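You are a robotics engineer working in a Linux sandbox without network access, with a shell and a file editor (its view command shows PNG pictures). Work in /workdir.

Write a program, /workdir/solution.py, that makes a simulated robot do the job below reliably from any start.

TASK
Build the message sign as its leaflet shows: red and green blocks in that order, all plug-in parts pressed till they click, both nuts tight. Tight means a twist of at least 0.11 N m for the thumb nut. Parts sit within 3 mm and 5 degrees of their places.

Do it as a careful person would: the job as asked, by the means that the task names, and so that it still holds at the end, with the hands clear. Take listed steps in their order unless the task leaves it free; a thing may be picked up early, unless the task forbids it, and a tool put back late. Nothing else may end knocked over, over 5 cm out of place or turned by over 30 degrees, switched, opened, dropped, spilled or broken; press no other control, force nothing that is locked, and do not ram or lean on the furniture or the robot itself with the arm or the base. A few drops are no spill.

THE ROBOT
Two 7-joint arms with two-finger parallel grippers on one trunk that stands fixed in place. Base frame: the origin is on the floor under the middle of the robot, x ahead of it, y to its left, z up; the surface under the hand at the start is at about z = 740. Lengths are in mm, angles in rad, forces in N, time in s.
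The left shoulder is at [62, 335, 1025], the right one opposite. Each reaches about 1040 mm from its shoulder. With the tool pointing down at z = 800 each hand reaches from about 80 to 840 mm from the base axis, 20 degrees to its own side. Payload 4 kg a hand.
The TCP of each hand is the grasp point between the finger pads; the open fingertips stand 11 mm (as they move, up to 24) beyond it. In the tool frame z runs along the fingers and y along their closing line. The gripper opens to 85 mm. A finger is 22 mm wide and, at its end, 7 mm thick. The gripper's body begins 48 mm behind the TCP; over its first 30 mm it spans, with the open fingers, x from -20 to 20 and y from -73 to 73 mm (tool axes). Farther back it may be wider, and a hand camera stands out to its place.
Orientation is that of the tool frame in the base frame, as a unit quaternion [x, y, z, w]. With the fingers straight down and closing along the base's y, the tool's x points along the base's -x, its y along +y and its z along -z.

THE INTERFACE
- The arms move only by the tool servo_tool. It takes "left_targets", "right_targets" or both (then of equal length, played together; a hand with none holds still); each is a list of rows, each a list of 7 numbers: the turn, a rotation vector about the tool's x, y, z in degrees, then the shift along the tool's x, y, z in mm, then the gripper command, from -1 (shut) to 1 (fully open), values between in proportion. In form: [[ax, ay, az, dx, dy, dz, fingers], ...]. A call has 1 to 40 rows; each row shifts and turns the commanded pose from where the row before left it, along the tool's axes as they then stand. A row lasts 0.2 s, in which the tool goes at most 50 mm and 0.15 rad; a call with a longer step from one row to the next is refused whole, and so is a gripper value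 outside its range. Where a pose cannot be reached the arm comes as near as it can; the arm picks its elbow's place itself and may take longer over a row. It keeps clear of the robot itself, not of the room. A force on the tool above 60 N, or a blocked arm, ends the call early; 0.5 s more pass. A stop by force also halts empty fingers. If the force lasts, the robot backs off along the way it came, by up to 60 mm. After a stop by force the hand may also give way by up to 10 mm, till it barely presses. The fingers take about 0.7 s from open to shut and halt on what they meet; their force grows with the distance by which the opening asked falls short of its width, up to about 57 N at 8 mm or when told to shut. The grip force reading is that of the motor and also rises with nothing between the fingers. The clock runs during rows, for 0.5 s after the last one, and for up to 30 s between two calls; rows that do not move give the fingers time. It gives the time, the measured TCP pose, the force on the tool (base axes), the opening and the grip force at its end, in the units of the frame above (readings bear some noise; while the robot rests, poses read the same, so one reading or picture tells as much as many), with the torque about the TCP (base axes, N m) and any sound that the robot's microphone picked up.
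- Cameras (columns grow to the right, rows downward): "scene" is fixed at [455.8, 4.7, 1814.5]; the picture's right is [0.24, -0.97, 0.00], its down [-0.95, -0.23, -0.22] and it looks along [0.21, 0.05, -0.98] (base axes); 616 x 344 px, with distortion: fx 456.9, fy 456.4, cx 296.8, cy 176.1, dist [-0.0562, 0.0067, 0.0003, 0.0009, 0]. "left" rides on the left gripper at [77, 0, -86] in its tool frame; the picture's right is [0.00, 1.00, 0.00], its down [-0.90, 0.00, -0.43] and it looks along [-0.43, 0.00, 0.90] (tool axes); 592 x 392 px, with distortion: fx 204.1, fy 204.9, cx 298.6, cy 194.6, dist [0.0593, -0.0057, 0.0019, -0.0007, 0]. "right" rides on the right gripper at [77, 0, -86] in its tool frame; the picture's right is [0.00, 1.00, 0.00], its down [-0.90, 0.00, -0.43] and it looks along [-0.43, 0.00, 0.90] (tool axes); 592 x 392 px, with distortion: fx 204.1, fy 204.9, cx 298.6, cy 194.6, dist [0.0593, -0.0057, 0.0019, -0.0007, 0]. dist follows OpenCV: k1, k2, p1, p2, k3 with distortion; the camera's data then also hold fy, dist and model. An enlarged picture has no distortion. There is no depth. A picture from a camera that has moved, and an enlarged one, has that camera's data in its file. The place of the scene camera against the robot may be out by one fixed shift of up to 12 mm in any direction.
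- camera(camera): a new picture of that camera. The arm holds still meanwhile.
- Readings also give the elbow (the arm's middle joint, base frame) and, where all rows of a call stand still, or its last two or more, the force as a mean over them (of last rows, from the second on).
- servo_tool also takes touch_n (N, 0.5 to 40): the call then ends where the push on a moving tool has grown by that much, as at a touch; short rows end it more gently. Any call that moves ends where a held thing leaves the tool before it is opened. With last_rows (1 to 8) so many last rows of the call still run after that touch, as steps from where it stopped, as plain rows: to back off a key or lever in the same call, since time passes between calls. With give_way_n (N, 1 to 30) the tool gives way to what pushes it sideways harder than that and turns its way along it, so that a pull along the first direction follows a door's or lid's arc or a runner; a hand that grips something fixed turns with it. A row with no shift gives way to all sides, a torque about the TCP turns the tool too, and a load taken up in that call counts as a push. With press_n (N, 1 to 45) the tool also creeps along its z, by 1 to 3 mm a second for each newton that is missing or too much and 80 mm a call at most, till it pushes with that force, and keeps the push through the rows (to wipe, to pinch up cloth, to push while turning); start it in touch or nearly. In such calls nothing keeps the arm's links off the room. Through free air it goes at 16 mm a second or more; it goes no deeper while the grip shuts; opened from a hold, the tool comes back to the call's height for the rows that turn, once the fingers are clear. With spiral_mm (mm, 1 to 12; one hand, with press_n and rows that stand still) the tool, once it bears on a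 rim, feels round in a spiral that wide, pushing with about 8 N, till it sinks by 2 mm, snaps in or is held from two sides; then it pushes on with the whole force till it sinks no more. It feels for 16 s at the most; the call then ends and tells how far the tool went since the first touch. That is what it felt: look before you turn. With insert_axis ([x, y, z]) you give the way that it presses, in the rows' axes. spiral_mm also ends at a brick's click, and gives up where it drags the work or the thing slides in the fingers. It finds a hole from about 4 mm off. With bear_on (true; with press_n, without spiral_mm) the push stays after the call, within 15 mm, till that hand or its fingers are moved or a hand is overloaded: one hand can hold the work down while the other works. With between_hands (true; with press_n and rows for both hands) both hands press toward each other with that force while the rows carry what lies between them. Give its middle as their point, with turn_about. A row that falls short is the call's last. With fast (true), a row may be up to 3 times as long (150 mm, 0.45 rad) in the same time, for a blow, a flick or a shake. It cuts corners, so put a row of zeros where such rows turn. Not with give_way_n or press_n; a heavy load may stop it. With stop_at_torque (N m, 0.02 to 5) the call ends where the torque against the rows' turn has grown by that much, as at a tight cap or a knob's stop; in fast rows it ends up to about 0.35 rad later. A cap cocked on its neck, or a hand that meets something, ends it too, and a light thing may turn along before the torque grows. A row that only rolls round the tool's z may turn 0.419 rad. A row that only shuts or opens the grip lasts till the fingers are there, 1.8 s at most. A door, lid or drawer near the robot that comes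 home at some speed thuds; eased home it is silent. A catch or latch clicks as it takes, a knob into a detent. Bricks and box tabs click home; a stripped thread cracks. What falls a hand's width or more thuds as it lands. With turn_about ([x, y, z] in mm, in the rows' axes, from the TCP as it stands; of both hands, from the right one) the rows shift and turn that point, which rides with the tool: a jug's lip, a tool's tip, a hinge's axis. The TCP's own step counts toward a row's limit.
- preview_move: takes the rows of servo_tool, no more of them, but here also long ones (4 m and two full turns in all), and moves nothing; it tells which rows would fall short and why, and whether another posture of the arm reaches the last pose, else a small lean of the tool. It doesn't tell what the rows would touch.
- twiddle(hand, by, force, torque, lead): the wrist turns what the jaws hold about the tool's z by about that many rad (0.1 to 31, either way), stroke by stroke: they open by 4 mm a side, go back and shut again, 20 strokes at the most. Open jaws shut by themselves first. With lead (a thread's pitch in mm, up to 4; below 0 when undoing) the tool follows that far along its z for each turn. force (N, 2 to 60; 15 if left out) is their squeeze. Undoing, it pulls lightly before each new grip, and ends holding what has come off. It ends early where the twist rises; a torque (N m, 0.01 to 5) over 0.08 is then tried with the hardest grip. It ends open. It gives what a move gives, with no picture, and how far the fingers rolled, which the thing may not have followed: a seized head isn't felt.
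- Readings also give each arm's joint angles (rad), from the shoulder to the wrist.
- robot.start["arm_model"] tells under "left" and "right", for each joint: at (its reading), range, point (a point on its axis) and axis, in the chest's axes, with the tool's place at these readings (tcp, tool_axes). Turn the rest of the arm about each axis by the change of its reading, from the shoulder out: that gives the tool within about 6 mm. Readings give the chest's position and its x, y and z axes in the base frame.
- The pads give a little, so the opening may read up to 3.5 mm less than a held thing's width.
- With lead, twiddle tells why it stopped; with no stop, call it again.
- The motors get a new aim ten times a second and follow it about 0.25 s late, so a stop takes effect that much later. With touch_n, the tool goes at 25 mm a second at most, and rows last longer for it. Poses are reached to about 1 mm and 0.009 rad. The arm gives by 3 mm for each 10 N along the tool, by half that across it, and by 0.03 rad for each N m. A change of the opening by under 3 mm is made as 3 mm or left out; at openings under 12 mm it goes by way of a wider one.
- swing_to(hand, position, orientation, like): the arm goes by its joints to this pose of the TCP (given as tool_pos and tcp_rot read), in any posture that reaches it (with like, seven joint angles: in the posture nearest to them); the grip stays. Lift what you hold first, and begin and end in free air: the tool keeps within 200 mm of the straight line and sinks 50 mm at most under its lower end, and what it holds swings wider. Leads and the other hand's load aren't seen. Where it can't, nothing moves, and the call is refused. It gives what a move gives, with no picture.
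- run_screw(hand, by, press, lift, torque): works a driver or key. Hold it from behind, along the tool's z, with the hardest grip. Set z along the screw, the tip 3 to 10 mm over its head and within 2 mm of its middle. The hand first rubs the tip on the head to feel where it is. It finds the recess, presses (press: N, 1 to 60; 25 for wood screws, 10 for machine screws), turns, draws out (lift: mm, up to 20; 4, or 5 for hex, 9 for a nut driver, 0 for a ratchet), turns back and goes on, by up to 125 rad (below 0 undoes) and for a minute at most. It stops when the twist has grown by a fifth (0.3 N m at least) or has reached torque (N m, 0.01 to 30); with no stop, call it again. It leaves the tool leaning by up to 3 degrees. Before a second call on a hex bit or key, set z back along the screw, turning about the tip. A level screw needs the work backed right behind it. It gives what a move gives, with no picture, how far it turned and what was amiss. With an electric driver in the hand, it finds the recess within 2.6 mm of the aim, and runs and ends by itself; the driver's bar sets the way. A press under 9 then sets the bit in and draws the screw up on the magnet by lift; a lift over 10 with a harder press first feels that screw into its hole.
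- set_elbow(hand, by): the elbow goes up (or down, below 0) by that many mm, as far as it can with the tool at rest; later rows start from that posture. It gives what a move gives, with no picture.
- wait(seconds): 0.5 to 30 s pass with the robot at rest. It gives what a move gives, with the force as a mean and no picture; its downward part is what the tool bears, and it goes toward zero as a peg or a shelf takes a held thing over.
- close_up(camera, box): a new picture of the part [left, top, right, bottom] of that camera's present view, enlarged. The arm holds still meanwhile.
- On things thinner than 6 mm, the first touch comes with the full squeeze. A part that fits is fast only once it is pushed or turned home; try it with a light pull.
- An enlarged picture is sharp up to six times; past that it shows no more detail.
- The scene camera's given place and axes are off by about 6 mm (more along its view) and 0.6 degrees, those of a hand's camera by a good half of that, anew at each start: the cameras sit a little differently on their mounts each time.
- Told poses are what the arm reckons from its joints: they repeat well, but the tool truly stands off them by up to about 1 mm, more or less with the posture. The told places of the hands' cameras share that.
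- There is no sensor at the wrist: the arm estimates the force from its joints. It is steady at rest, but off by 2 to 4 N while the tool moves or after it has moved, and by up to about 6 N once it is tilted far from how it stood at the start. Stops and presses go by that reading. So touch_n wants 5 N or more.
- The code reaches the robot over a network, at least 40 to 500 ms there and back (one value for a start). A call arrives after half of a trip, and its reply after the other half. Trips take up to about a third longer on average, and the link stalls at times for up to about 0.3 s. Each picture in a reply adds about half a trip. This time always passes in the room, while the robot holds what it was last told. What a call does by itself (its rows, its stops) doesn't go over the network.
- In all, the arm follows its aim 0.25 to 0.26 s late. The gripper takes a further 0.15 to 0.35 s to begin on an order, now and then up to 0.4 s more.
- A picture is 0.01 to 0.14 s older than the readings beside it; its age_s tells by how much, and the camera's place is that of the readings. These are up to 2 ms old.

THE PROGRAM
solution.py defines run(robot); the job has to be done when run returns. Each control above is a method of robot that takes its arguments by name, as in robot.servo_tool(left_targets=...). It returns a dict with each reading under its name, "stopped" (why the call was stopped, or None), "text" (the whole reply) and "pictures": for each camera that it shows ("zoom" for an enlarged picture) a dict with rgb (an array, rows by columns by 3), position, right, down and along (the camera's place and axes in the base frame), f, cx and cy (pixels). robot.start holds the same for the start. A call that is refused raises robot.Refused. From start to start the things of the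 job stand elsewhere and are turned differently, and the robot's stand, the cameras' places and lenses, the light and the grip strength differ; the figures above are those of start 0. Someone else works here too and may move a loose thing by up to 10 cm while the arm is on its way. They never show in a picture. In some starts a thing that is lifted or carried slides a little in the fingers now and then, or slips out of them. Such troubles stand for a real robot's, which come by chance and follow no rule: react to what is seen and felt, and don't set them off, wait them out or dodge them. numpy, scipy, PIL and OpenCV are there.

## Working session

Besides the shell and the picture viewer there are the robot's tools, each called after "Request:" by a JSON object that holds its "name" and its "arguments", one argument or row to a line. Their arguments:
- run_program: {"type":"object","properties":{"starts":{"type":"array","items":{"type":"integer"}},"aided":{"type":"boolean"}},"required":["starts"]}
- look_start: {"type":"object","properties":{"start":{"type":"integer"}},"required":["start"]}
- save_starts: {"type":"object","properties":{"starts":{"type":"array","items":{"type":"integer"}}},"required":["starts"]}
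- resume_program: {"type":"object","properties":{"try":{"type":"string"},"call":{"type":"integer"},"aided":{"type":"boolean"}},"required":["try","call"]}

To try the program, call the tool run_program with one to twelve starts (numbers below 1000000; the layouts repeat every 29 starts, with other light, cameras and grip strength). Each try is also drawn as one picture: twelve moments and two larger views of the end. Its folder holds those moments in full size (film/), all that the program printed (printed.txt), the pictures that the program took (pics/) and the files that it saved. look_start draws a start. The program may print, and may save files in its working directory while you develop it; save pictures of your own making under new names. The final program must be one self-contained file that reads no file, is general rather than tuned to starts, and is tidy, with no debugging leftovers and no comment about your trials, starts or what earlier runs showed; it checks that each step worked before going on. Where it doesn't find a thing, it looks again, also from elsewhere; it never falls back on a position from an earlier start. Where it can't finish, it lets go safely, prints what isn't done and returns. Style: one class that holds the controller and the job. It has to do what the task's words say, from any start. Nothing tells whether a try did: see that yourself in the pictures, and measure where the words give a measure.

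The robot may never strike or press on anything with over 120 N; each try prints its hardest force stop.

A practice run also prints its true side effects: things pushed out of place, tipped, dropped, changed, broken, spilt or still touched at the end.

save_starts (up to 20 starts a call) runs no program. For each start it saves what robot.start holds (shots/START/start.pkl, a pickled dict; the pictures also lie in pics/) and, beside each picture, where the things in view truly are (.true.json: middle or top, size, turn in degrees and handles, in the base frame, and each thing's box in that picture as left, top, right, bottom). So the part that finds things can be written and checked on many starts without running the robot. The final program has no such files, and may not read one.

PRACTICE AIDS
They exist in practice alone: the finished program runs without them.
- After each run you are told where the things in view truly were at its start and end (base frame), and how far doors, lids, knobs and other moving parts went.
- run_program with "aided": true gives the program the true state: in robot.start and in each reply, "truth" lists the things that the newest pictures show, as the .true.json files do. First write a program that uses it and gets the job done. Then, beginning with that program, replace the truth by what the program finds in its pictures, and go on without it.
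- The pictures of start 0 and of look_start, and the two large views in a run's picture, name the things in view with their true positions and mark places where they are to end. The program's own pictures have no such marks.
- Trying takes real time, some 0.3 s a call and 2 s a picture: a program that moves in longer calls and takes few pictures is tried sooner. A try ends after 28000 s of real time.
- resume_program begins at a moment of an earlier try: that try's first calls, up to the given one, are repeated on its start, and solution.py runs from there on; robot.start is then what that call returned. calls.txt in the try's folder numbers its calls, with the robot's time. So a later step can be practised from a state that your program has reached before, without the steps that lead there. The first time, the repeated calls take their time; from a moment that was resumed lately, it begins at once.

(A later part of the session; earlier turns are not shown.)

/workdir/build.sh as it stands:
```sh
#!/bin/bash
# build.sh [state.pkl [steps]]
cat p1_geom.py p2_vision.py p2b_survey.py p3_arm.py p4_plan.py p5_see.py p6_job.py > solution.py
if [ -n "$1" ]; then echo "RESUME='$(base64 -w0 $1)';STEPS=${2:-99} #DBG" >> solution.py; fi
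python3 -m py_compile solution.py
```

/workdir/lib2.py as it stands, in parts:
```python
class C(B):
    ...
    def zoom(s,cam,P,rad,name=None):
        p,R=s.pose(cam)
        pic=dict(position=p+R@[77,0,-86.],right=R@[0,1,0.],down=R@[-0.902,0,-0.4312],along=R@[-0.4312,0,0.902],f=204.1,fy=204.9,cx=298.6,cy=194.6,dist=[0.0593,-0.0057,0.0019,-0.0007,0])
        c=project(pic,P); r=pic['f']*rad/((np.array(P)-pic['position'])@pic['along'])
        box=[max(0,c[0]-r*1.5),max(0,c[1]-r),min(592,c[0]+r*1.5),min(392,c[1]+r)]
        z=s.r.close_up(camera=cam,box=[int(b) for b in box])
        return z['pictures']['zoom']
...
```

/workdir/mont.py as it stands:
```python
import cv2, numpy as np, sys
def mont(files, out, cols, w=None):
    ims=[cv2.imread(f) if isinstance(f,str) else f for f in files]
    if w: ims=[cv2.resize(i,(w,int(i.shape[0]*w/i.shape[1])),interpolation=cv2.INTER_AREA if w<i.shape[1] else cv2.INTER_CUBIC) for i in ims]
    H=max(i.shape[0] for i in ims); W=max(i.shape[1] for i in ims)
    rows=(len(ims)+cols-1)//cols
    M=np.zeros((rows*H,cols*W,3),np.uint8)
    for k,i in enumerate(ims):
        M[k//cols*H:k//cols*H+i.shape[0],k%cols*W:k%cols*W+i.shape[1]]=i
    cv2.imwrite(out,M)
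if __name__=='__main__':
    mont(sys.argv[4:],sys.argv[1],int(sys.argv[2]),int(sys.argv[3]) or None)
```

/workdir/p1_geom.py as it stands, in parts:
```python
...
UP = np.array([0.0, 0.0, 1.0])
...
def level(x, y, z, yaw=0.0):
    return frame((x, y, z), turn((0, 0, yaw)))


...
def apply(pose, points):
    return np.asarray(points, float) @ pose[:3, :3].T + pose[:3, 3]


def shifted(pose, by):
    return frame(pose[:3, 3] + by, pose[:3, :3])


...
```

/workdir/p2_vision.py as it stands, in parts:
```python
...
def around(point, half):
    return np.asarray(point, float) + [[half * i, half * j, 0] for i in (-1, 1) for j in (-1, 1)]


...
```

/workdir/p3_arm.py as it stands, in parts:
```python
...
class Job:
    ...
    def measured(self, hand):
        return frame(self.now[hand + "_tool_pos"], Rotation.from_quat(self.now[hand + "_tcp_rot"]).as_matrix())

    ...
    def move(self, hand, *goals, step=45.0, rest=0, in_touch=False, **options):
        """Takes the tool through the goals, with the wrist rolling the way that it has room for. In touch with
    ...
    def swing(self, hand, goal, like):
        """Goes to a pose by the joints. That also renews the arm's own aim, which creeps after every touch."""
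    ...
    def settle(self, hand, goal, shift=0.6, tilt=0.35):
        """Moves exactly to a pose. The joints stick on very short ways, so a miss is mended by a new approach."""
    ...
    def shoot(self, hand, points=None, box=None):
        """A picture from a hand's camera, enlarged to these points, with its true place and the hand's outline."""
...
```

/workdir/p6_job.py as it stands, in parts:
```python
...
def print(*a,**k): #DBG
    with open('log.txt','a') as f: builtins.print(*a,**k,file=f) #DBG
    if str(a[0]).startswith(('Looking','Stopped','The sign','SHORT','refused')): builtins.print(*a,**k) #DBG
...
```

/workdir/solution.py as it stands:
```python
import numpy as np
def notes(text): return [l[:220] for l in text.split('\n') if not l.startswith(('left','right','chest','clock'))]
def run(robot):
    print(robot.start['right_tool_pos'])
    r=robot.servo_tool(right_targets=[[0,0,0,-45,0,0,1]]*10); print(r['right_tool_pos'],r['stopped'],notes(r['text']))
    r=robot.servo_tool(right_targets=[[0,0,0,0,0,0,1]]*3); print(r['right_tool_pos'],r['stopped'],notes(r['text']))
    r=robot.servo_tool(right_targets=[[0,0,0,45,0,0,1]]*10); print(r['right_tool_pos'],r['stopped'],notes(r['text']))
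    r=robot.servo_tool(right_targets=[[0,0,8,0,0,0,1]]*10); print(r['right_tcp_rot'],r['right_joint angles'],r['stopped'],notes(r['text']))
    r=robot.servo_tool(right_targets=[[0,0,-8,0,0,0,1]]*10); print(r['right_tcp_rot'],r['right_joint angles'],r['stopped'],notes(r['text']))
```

```bash
cd /workdir && d=$(ls -d runs/* | tail -1); tail -14 $d/log.txt | cut -c1-170; ./px - <<E
import glob
from mont import mont
fs=sorted(glob.glob('$d/pics/*zoom.png'),key=lambda f:int(f.split('/')[-1].split('_')[0]))[-16:]
mont(fs,'tmp/m.png',4,320)
E
```

```text
SHORT left  [ 2.3  11.16 50.02] 3.2187409822304036 74 [0.251, 1.065, -0.752, 0.915, 0.651, 1.358, 0.684] [416.0, 246.1, 1233.0] [4.4, 24.5, -5.9] []
   settle [ 2.33 11.14 50.01] [-3.18  0.18 -0.58]
SHORT left  [ 8.37  5.11 36.03] 2.913760456866693 87 [0.251, 1.065, -0.752, 0.915, 0.651, 1.358, 0.684] [416.0, 246.1, 1233.0] [4.4, 24.4, -5.9] []
SHORT left  [ 2.83 10.88 49.54] 3.422042931492058 73 [0.25, 1.063, -0.754, 0.92, 0.651, 1.351, 0.684] [416.0, 246.1, 1233.0] [6.1, 23.8, -6.4] []
   settle [ 2.83 10.84 49.51] [-3.34  0.01 -0.59]
SHORT left  [ 8.81 16.94 35.53] 5.088221693283422 66 [0.25, 1.065, -0.752, 0.92, 0.651, 1.351, 0.682] [416.0, 246.1, 1233.0] [5.2, 24.5, -6.3] []
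SHORT left  [ 2.73 10.93 49.52] 3.36005933439512 74 [0.25, 1.065, -0.752, 0.92, 0.651, 1.351, 0.684] [416.0, 246.1, 1233.0] [4.4, 25.8, -5.8] []
   settle [ 2.73 10.94 49.51] [-3.34  0.01 -0.59]
SHORT left  [ 8.78  4.93 35.54] 2.9086079144497976 87 [0.25, 1.065, -0.752, 0.92, 0.651, 1.351, 0.684] [416.0, 246.1, 1233.0] [4.5, 25.1, -4.8] []
SHORT left  [ 2.73 11.02 49.52] 3.36005933439512 74 [0.25, 1.065, -0.752, 0.92, 0.651, 1.351, 0.684] [416.0, 246.1, 1233.0] [4.7, 25.3, -4.4] []
SHORT left  [ 2.4  11.07 55.52] 3.360061515540706 75 [0.25, 1.065, -0.754, 0.922, 0.651, 1.349, 0.682] [416.0, 247.3, 1233.0] [6.3, 25.7, -4.1] []
above [ 2.32 13.04 84.51] [-3.34  0.01 -0.59] [6.3, 25.7, -4.1] [-3.68, 0.82, -0.18] None
stop [ 2.42 13.04 84.51] [-3.34  0.01 -0.59] [5.0, 25.3, -5.3] [-3.57, 0.62, -0.09] None
refused it found no way there; nothing moved
```

View /workdir/tmp/m.png

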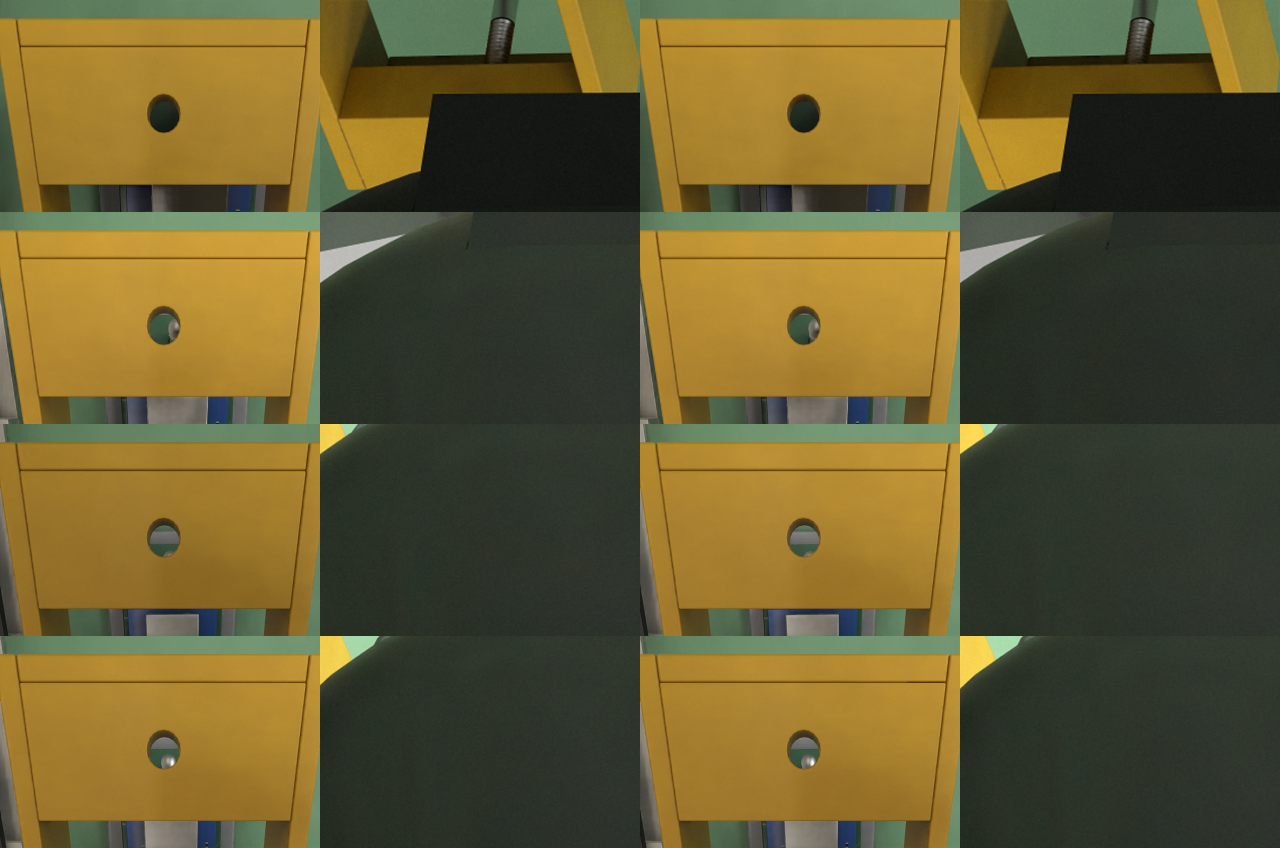

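```bash
cd /workdir && ./build.sh runs/034_start76/state_309.pkl 1 && cat >> solution.py <<'E'
def slide_on(self,hand,home):
    def look(tag):
        part=self.measured(hand)@self.hold[hand]; seat=home@self.hold[hand]
        print(tag,apply(np.linalg.inv(seat)@part,[(-158,0,0),(158,0,0)]).round(1).tolist(),self.now[hand+'_ft_force'],self.now[hand+'_torque'],self.now['stopped'],notes(self.heard)[1:])
        self.shoot(hand,apply(part,around((158,0,24),9)))
    for off in ((0,0,0,0),(0,0,0,0),(1.5,0,0,0),(-1.5,0,0,0)):
        h=home@self.hold[hand]@level(*off)@np.linalg.inv(self.hold[hand])
        self.settle(hand,shifted(h,36*UP))
        self.move(hand,shifted(h,29*UP),step=3); look('above')
        self.move(hand,shifted(h,1*UP),step=3,touch_n=6,in_touch=True); look('stop')
        self.move(hand,shifted(h,50*UP),step=3,in_touch=True)
        self.swing(hand,shifted(h,50*UP),self.now[hand+'_joint angles'])
    raise SystemExit
Job.slide_on=slide_on
_r=run
def run(robot):
    try: _r(robot)
    except SystemExit: pass
E
```

```text
(no output)
```

Request:
{"name": "resume_program", "arguments": {
  "try": "034_start76",
  "call": 309
}}

```text
start 76: the program ran to its end; ended at 639 s after 76 calls; force stops 0; side effects: sign shell is still touched; picture: runs/040_start76/film.png
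truly, at the start (base frame, mm): sign back plate middle [611.0, 70.0, 764.0], turned -87.0 degrees; driver board middle [462.0, 264.0, 758.0], turned -89.0 degrees; sign surround middle [493.0, -94.0, 752.0], turned -92.0 degrees; sign window middle [734.0, 259.0, 755.0], turned -90.0 degrees; sign bezel middle [728.0, -149.0, 756.0], turned -87.0 degrees; green dot matrix block middle [574.0, 391.0, 747.0], turned 80.0 degrees; red dot matrix block middle [549.0, 310.0, 747.0], turned 109.0 degrees; red dot matrix block middle [569.0, -338.0, 747.0], turned 168.0 degrees; green dot matrix block middle [577.0, -203.0, 747.0], turned -90.0 degrees; red dot matrix block middle [578.0, 458.0, 747.0], turned -163.0 degrees; red dot matrix block middle [614.0, 309.0, 747.0], turned 151.0 degrees; controller card middle [649.0, -300.0, 747.0], turned -64.0 degrees; buzzer middle [424.0, -64.0, 748.0], turned -47.0 degrees; thumb nut middle [514.0, -363.0, 747.0], turned 2.0 degrees; thumb nut middle [700.0, -383.0, 747.0], turned 158.0 degrees; parts rest middle [462.0, 264.0, 747.0], turned -89.0 degrees
truly, at the end (base frame, mm): sign back plate middle [611.0, 70.0, 764.0], turned -87.0 degrees; driver board middle [611.0, 70.0, 756.0], turned -87.0 degrees; sign surround middle [611.0, 71.0, 810.0], turned -87.0 degrees; sign window middle [734.0, 259.0, 755.0], turned -90.0 degrees; sign bezel middle [728.0, -149.0, 756.0], turned -87.0 degrees; green dot matrix block middle [605.0, 166.0, 762.0], turned -87.0 degrees; red dot matrix block middle [607.0, 128.0, 762.0], turned 93.0 degrees; red dot matrix block middle [614.0, 12.0, 762.0], turned -87.0 degrees; green dot matrix block middle [612.0, 50.0, 762.0], turned -87.0 degrees; red dot matrix block middle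 [616.0, -27.0, 762.0], turned 93.0 degrees; red dot matrix block middle [610.0, 89.0, 762.0], turned 93.0 degrees; controller card middle [618.0, -62.0, 762.0], turned 93.0 degrees; buzzer middle [603.0, 201.0, 762.0], turned -103.0 degrees; thumb nut middle [514.0, -363.0, 747.0], turned 2.0 degrees; thumb nut middle [700.0, -383.0, 747.0], turned 158.0 degrees; parts rest middle [728.0, -149.0, 747.0], turned -87.0 degrees
Looking again: the fingers missed the surround.
```

```bash
cd /workdir && d=$(ls -d runs/* | tail -1); tail -16 $d/log.txt | cut -c1-260; ./px - <<E
import glob
from mont import mont
fs=sorted(glob.glob('$d/pics/*zoom.png'),key=lambda f:int(f.split('/')[-1].split('_')[0]))[-8:]
mont(fs,'tmp/m.png',4,320)
E
```

```text
Looking again: the fingers missed the surround.
stock [('rest', 459, 264, 92), ('rest', 726, -154, 93), ('rest', 732, 256, 90), ('surround', 466, -161, 88), ('holder', 640, -221, 0)]
  locate surround 0.91 1.0 ends 1.0 [ 463.3 -161.3  739.4] 88.15
  locate surround 0.91 0.8 ends 0.98 [ 463.9 -161.7  739.7] 88.06
pick surround left 9.4 0 [-0.3 -0.2  0.2] None
  taken 1.0 [-0.72 -0.09 -0.01] [-0.01  0.06  0.12]
  held 1.0 [ 0.09 -0.02 -0.07] [ 0.01  0.15 -0.02] [1.0, 1.0, 0.68, 0.48]
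  sign 1.0 [610.35  69.29 740.  ] 93.25 [0.22 0.66 0.29]
above [[-157.9, -0.0, 28.5], [158.1, 0.5, 28.6]] [0.5, 1.6, -1.3] [-0.34, 0.15, 0.17] None []
stop [[-159.1, -0.4, 1.3], [156.9, 0.5, 1.0]] [2.1, 3.9, -0.5] [-0.3, 0.23, 0.02] None []
above [[-158.1, 0.0, 28.9], [157.9, 0.5, 29.0]] [1.4, 1.9, 0.1] [-0.29, 0.33, 0.21] None []
stop [[-158.4, -0.6, 0.8], [157.6, -0.1, 0.9]] [0.6, 2.2, -1.3] [-0.53, 0.02, 0.04] None []
above [[-156.8, -0.8, 28.5], [159.2, -0.3, 27.8]] [0.6, 2.3, -2.7] [-0.38, 0.18, 0.24] None []
stop [[-157.7, -0.5, 24.5], [158.3, 0.0, 23.3]] [0.0, 2.4, -0.7] [0.09, 0.25, 0.28] stopped in row 5 (left hand): the force on the tool changed by as much as was asked; the commanded pose now lies on the row's line, as far along as the tool got []
above [[-159.9, -0.4, 29.0], [156.1, -0.4, 28.7]] [0.7, 1.5, -2.9] [-0.38, 0.14, 0.13] None []
stop [[-159.0, 0.2, 0.8], [157.0, 0.2, 0.1]] [0.9, 1.3, -0.9] [-0.34, 0.23, 0.18] None []
```

View /workdir/tmp/m.png

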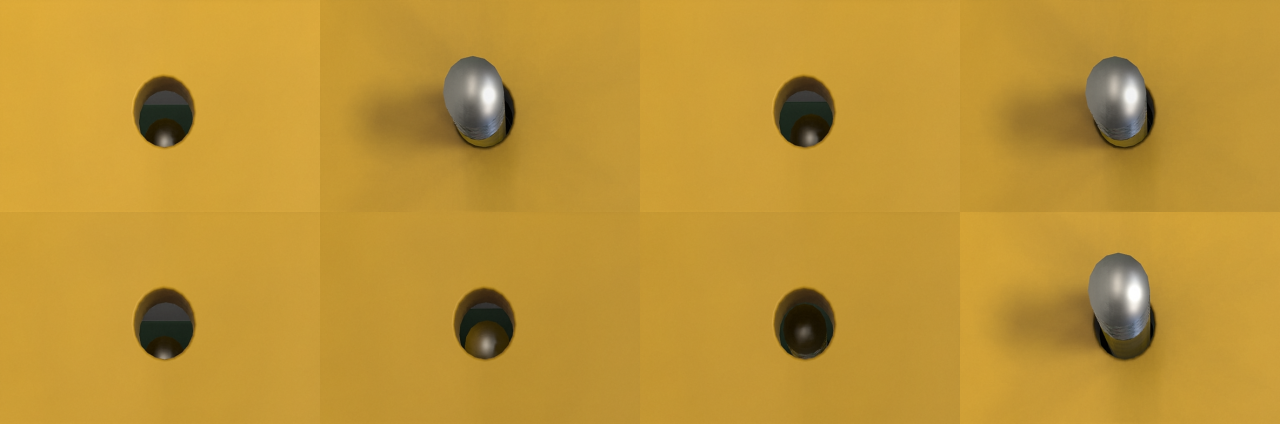

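```bash
cd /workdir && cat build.sh && wc -l p*.py && cat p6_job.py
```

```text
#!/bin/bash
# build.sh [state.pkl [steps]]
cat p1_geom.py p2_vision.py p2b_survey.py p3_arm.py p4_plan.py p5_see.py p6_job.py > solution.py
if [ -n "$1" ]; then echo "RESUME='$(base64 -w0 $1)';STEPS=${2:-99} #DBG" >> solution.py; fi
python3 -m py_compile solution.py
  117 p1_geom.py
  268 p2_vision.py
  166 p2b_survey.py
  197 p3_arm.py
  127 p4_plan.py
  244 p5_see.py
  348 p6_job.py
   10 pic.py
 1477 total

    def pick(self, thing, grasp):
        """Takes a part up, after a last look at it from the hand."""
        kind, hand, tool = thing.kind, grasp.hand, spin(grasp.yaw) @ grasp.tool
        hover = thing.pose @ tool @ frame((0, 0, -130 if is_long(kind) else -65))
        self.travel(hand, self.raised(hand, hover, 0), grasp.opening)
        pose, shows = locate(kind, self.shoot(hand, apply(thing.pose, corners(kind, 20))), thing.pose, 8, 3)
        if shows < SHOWS:
            raise Trouble(f"the {NAMES[kind]} is no longer there")
        thing.pose, goal = pose, pose @ tool
        self.move(hand, self.raised(hand, goal, goal[2, 3] + 22))
        self.move(hand, goal, step=5, touch_n=10)
        actual = np.linalg.inv(pose @ spin(grasp.yaw)) @ self.measured(hand)
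        print('pick',kind,hand,round(grasp.merit,1),round(lean_of(tool)),(actual-grasp.tool)[:3,3].round(1),self.now['stopped']) #DBG
        if distance(actual, grasp.tool) > 3 or not -4.5 < self.grip(hand, 0) - grasp.width < 2:
            self.let_go(hand, grasp.opening)
            raise Trouble(f"the fingers missed the {NAMES[kind]}")
        self.things.remove(thing)
        self.held[hand], self.grasp, self.gap = thing, grasp, self.now[hand + "_finger_gap"]
        self.hold[hand] = np.linalg.inv(frame(actual[:3, 3] * (1, 0, 1), grasp.tool[:3, :3]))
        self.note_hold(hand)
        self.move(hand, self.raised(hand, goal, goal[2, 3] + 22), step=12)

    def carry(self, hand, pose):
        """Takes the held part to a pose, and makes sure that it is still held."""
        self.travel(hand, pose @ np.linalg.inv(self.hold[hand]))
        if abs(self.now[hand + "_finger_gap"] - self.gap) > 3:
            raise Trouble(f"the {NAMES[self.held[hand].kind]} slipped")

    def let_go(self, hand, opening):
        self.grip(hand, opening)
        self.held.pop(hand, None)
        self.rise(hand, self.aim[hand][2, 3] + 30)

    def put_down(self, place):
        """Sets the held part on the table, with its gripped sides as in the place given."""
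        hand = self.grasp.hand
        thing = self.held[hand]
        self.carry(hand, shifted(place, 22 * UP))
        self.move(hand, shifted(place, -6 * UP) @ np.linalg.inv(self.hold[hand]), step=3, touch_n=5)
        self.move(hand, shifted(self.aim[hand], UP))
        thing.pose = place @ spin(-self.grasp.yaw)
        self.things.append(thing)
        self.let_go(hand, self.gap + 10)

    def shift(self, thing, suits):
        """Sets a small part down at a place that suits."""
        self.inspect(thing)
        plan = self.plan_shift(thing, suits)
        if not plan:
            raise Trouble(f"the {NAMES[thing.kind]} cannot be taken where it lies")
        grasp, place = plan
        self.pick(thing, grasp)
        if thing.kind == "holder":
            self.borrowed = self.borrowed or (grasp, thing.pose)
        self.put_down(place)

    def with_room(self, planner, *without):
        """The planner's plan, for which small parts are moved out of its way if there is none without that."""
        small = [thing for thing in self.things if thing.kind in SMALL and (thing.kind != "holder" or self.built)]
        plan = planner(self.cloud(*without))
        if not plan:
            plan = planner(self.cloud(*without, *small))
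            if not plan:
                raise Trouble("there is no room to work")

            def room(kind, pose):
                return min([clearance(apply(pose, TOPS[kind]), *step) for step in plan[-1]], default=30)

            for thing in small:
                if room(thing.kind, thing.pose) < 8:
                    self.shift(thing, lambda pose, _: room(thing.kind, pose) > 25)
        return plan

    def drag(self, rest, hand, tool, path):
        """Slides a rest over the table through some poses by the end of a rail."""
        self.travel(hand, rest.pose @ tool @ frame((0, 0, -110)), 24)
        view = self.shoot(hand, apply(rest.pose, corners("rest", 25)))
        view["boxes"] += [body(thing.kind, thing.pose) for thing in self.things if PARTS[thing.kind]["lies"]]
        pose, shows = locate("rest", view, rest.pose, 14, 6)
        if shows < 0.3:
            raise Trouble("the rest is no longer there")
        rest.pose = pose
        self.move(hand, pose @ tool @ frame((0, 0, -25)))
        arrived = self.move(hand, pose @ tool, step=4, touch_n=8)
        print('drag',hand,arrived,(self.measured(hand)-pose@tool)[:3,3].round(1)) #DBG
        gripped = distance(self.measured(hand), pose @ tool) < 3 and 5 < self.grip(hand, 0) < 13
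        if gripped:
            self.move(hand, *(corner @ tool for corner in path), step=4, touch_n=15)
            print('   ',self.now['stopped'],self.now[hand+'_finger_gap'],self.now[hand+'_ft_force']) #DBG
            moved = self.measured(hand) @ np.linalg.inv(tool)
            rest.pose = level(*moved[:2, 3], TABLE, yaw_of(moved))
        self.grip(hand, 24)
        self.move(hand, self.aim[hand] @ frame((0, 0, -30)))
        if not gripped:
            raise Trouble("the fingers missed the rest")

    def pull_nearer(self, thing):
        rest, self.pulled_for = self.nearest("rest", thing.pose, self.things), thing.kind
        if not rest:
            raise Trouble(f"the {NAMES[thing.kind]} is out of reach")
        hand, tool, path, _ = self.with_room(lambda cloud: self.plan_pull(thing, rest, cloud), thing, rest)
        self.pulled.setdefault(rest, (hand, tool, path[1::-1]))
        on_rest = np.linalg.inv(rest.pose) @ thing.pose
        self.drag(rest, hand, tool, path[1:])
        thing.pose = rest.pose @ on_rest

    def tidy(self):
        """Brings back a rest that was pulled nearer, and the holder if it was in the way of that."""
        for rest, (hand, tool, path) in list(self.pulled.items()):
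            if distance(rest.pose, path[-1]) > 25 or self.borrowed:
                self.drag(rest, hand, tool, path)
            del self.pulled[rest]
        if self.borrowed:
            (grasp, home), holder = self.borrowed, self.choose("holder")
            self.inspect(holder)
            holder.pose = level(*holder.pose[:3, 3], yaw_of(home) + wrap(yaw_of(holder.pose) - yaw_of(home), 90))
            self.pick(holder, grasp)
            self.put_down(home @ spin(grasp.yaw))
            self.borrowed = None

    def choose(self, kind, rank=lambda thing: 0):
        thing = max((thing for thing in self.things if thing.kind == kind), key=rank, default=None)
        if not thing:
            raise Trouble(f"no {NAMES[kind]} is in sight")
        return thing

    def fetch(self, kind, x):
        """Takes up a part for a seat, having brought it nearer if need be. Returns the hand and the part's turn."""

        def plan(thing):
            return self.plan_direct(kind, thing.pose, x, self.cloud(thing))

        def rank(thing):
            return (plan(thing) or [0])[0] - abs(thing.pose[1, 3] - self.seat(kind, x)[1, 3]) / 100

        for _ in range(4):
            thing = self.choose(kind, rank)
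            if is_long(kind) or plan(thing):
                self.inspect(thing)
            if plan(thing):
                _, grasp, turned = plan(thing)
                self.pick(thing, grasp)
                return grasp.hand, turned
            if is_long(kind):
                self.pull_nearer(thing)
            else:
                self.shift(thing, lambda pose, cloud: self.plan_direct(kind, pose, x, cloud))
        raise Trouble(f"the {NAMES[kind]} cannot be brought within reach")

    def lower(self, hand, x, turned, aside):
        """Lines the held part up over its seat and lowers it. Tells whether it has entered."""
        kind = self.held[hand].kind
        clear = PARTS[kind]["clear"]
        hover = (-20, 0, 42) if kind != "nut" else (-30, 0, 25)
        if is_long(kind):
            hover = (0, 78 * np.sign(np.sin(np.radians(yaw_of(self.sign) + turned))), clear + 8)
        self.carry(hand, self.seat(kind, x, turned) @ frame(hover))
        if not self.sight(hand, x):
            self.find_sign(hand)
            return False
        home = self.seat(kind, x) @ level(*aside, 0, turned) @ np.linalg.inv(self.hold[hand])
        home = shifted(home @ self.hold[hand] @ level(*TEST.pop(0)) @ np.linalg.inv(self.hold[hand]),0) if TEST and is_long(kind) else home #DBG
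        self.move(hand, shifted(home, (clear + 14) * UP))
        self.settle(hand, shifted(home, clear * UP))
        return self.slide_on(hand, home) if is_long(kind) else self.feel_in(hand, home)

    def slide_on(self, hand, home):
        """Lowers a long part over both studs. Where it sticks, it is swayed about its lower end and pushed on."""
        kind = self.held[hand].kind
        entered = PARTS[kind]["entered"]
        for push, sway in ((9, 0.7), (16, 1.2), (16, 0)):
            self.move(hand, shifted(home, (entered - 2.5) * UP), step=3, touch_n=push, in_touch=True)
            holes = apply(self.measured(hand) @ self.hold[hand], [(-STUD, 0, 0), (STUD, 0, 0)])
            heights = holes[:, 2] - self.seat(kind, 0)[2, 3]
            print('lower',kind,hand,(self.measured(hand)-home)[:3,3].round(2),bool(self.now['stopped']),False,'ends',heights.round(1),np.round(self.now[hand+'_torque'],2),self.now[hand+'_ft_force']) #DBG
            if heights.max() < entered + 3.5:
                return True
            if sway:
                pivot, aim = frame(holes[heights.argmin()]), self.aim[hand]
                self.move(hand, *(pivot @ spin(yaw) @ np.linalg.inv(pivot) @ aim for yaw in (sway, -sway, 0)),
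                          step=0.5, in_touch=True)
        return False

    def feel_in(self, hand, home):
        """Lowers a small part into its opening; if it stops on the rim, it feels for the opening in a spiral."""
        entered = PARTS[self.held[hand].kind]["entered"]
        self.move(hand, shifted(home, -UP), step=3, touch_n=6)
        for spirals in range(3):
            if spirals:
                self.move(hand, rest=3, press_n=8, spiral_mm=2.5)
            print('lower',self.held[hand].kind,hand,(self.measured(hand)-home)[:3,3].round(2),bool(self.now['stopped']),'snap' in self.heard, self.now['stopped'] if spirals else '') #DBG
            if (self.measured(hand) - home)[2, 3] < entered + 0.6 * spirals or "snap" in self.heard:
                return True
        return False

    def lay_plate(self):
        self.inspect(self.choose("plate"))
        grasp, place, _ = self.with_room(self.plan_plate, self.plate)
        if grasp:
            self.pick(self.plate, grasp)
            self.put_down(place @ spin(grasp.yaw))
            self.inspect(self.plate)
        self.things.remove(self.plate)
        self.sign = self.plate.pose

    def press_home(self, hand):
        """Presses the held part harder and harder till it clicks, then eases off. Tells whether it clicked."""
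        clicked = "snap" in self.heard
        for force in (20, 32, 45, None, None, None, None):
            if clicked or not force and self.now["stopped"]:
                break
            if force:
                self.move(hand, rest=6, press_n=force)
            else:
                self.move(hand, shifted(self.aim[hand], -2.5 * UP), rest=3, in_touch=True)
            clicked = "snap" in self.heard
            print('  press',force,clicked,self.now[hand+'_ft_force'][2],end=';') #DBG
        self.move(hand, rest=6, press_n=2)
        return clicked or "snap" in self.heard

    def start_thread(self, hand, x):
        """Gives the held nut its first turn under a light push, and tells whether the thread took it.
        If not, the nut is turned back, free to be lifted."""
        nut, tool = self.aim[hand] @ self.hold[hand], np.linalg.inv(self.hold[hand])
        arc = [nut @ spin(-yaw) @ tool for yaw in range(0, 151, 30)]
        self.move(hand, *arc[1:], press_n=5)
        height = (self.measured(hand) @ self.hold[hand] - self.seat("nut", x))[2, 3]
        print('  thread',round(height,2),self.now[hand+'_ft_force'],notes(self.heard)) #DBG
        if height < THREAD:
            return True
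        self.move(hand, *arc[-2::-1])
        return False

    def tighten(self, hand):
        """Turns the held nut down till the twist has risen to a safe margin above tight. Tells whether it has."""
        for _ in range(5):
            self.now = self.robot.twiddle(hand=hand, by=31, lead=PITCH, torque=TWIST)
            self.aim[hand] = self.measured(hand)
            self.touched.update(HANDS)
            print('  tw',self.measured(hand)[:3,3],self.now[hand+'_ft_force'],notes(self.now['text'])[1:]) #DBG
            if "nothing" in self.now["text"] or "torque asked for" in self.now["text"]:
                break
        return "torque asked for" in self.now["text"]

    def install(self, kind, x):
        """Fits a part: a long one over the studs, a nut on its stud, and any other into the board."""
        hand, turned = self.fetch(kind, x)
        away = np.array((-0.3 * (kind in BLOCKS), 0))
        for aside in away + ((0, 0), (0, 0), (0.7, 0), (-0.7, 0), (0, 0.7), (0, -0.7)):
            if self.lower(hand, x, turned, aside):
                if is_long(kind) or (self.start_thread(hand, x) if kind == "nut" else self.press_home(hand)):
                    break
            self.move(hand, shifted(self.aim[hand], 15 * UP), step=4)
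        else:
            raise Trouble(f"the {NAMES[kind]} does not go in")
        if kind == "nut" and not self.tighten(hand):
            raise Trouble("the thumb nut does not get tight")
        self.let_go(hand, PARTS[kind]["width"] + 10)
        if kind == "nut" or is_long(kind):
            self.check(hand, kind, x)

    def recover(self, wanted):
        """Empties the hands and looks over the table again."""
        for hand in list(self.held):
            if abs(self.now[hand + "_finger_gap"] - self.gap) > 8:
                self.let_go(hand, 85)
                continue
            self.put_down(self.held[hand].pose @ spin(self.grasp.yaw))
        if wanted:
            self.take_stock(self.scan(), wanted)

    def prepare(self):
        """Surveys the table, reads the leaflet and calibrates both cameras. Returns the steps of the build."""
        for hand in ("right", "left"):
            self.park(hand)
        views = self.scan()
        order = self.read_leaflet(self.take_stock(views, [*NAMES]))
        print("Blocks from left to right:", ", ".join(order))
        steps = [("plate", 0), ("board", 0), *zip(order, SLOTS), ("buzzer", END_SLOT), ("card", -END_SLOT),
                 ("surround", 0), ("window", 0), ("bezel", 0), ("nut", STUD), ("nut", -STUD)]
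        wanted = [kind for kind, _ in steps]
        self.take_stock(views, wanted)
        for hand in ("right", "left"):
            blocks = [thing for thing in self.things if thing.kind in BLOCKS]
            blocks.sort(key=lambda block: -len(self.calibration_poses(hand, block)) + abs(self.slack(hand, block.pose @ grasp_of("red")) - 170) / 500)
            if not any(self.calibrate(hand, block) for block in blocks[:4]):
                raise Trouble(f"the {hand} camera could not be calibrated")
        self.take_stock(views, wanted)
        return steps

    def step(self, kind, x):
        if kind == "plate":
            self.lay_plate()
        else:
            if self.pulled_for != kind:
                self.tidy()
            self.install(kind, x)
        self.built.append((kind, x))

    def run(self):
        left = []
        try:
            left = self.prepare()
            while left:
                self.snapshot(left) #DBG
                for attempt in range(5):
                    try:
                        self.step(*left[0])
                        break
                    except Trouble as trouble:
                        if attempt == 4:
                            raise
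                        print(f"Looking again: {trouble}.")
                        self.recover([kind for kind, _ in left])
                left.pop(0)
            print("The sign is built.")
        except Trouble as trouble:
            print(f"Stopped: {trouble}. Not done: {', '.join(NAMES[kind] for kind, _ in left) or 'the whole sign'}.")
            self.recover([])
        for hand in HANDS:
            self.park(hand)

    def snapshot(self, left): #DBG
        import pickle; print('== step',left[0][0],round(left[0][1]),'t',round(self.now['clock']),'call',self.robot.count) #DBG
        pickle.dump(({k:v for k,v in self.__dict__.items() if k not in('prepare','borrowed','grasp','robot','now','things','plate','pulled','held')},[(t.kind,t.pose,self.pulled.get(t)) for t in self.things],self.plate.pose,left),open(f'state_{self.robot.count}.pkl','wb')) #DBG


import builtins #DBG
def print(*a,**k): #DBG
    with open('log.txt','a') as f: builtins.print(*a,**k,file=f) #DBG
    if str(a[0]).startswith(('Looking','Stopped','The sign','SHORT','refused')): builtins.print(*a,**k) #DBG
class Counted: #DBG
    def __init__(s,r): s.r=r; s.count=0 #DBG
    def __getattr__(s,k): #DBG
        v=getattr(s.r,k) #DBG
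        if k in('start','Refused'): return v #DBG
        def f(**a): s.count+=1; return v(**a) #DBG
        return f #DBG
def run(robot):
    np.set_printoptions(suppress=True,precision=2,linewidth=170); robot=Counted(robot) #DBG
    if RESUME: return resume(robot) #DBG
    Job(robot).run()
RESUME=None;TEST=[] #DBG
def resume(robot): #DBG
    import pickle,base64; d,things,plate,left=pickle.loads(base64.b64decode(RESUME)); j=Job.__new__(Job); j.__dict__.update(d); j.robot=robot; j.now=robot.start; j.held={}; j.pulled={}; j.borrowed=None; j.pulled_for=None #DBG
    j.things=[Thing(k,p) for k,p,_ in things]; j.pulled={t:q[2] for t,q in zip(j.things,things) if q[2]}; j.plate=next((t for t in j.things if t.kind=='plate'),Thing('plate',plate)) #DBG
    j.prepare=lambda: left[:STEPS]; j.run() #DBG
```

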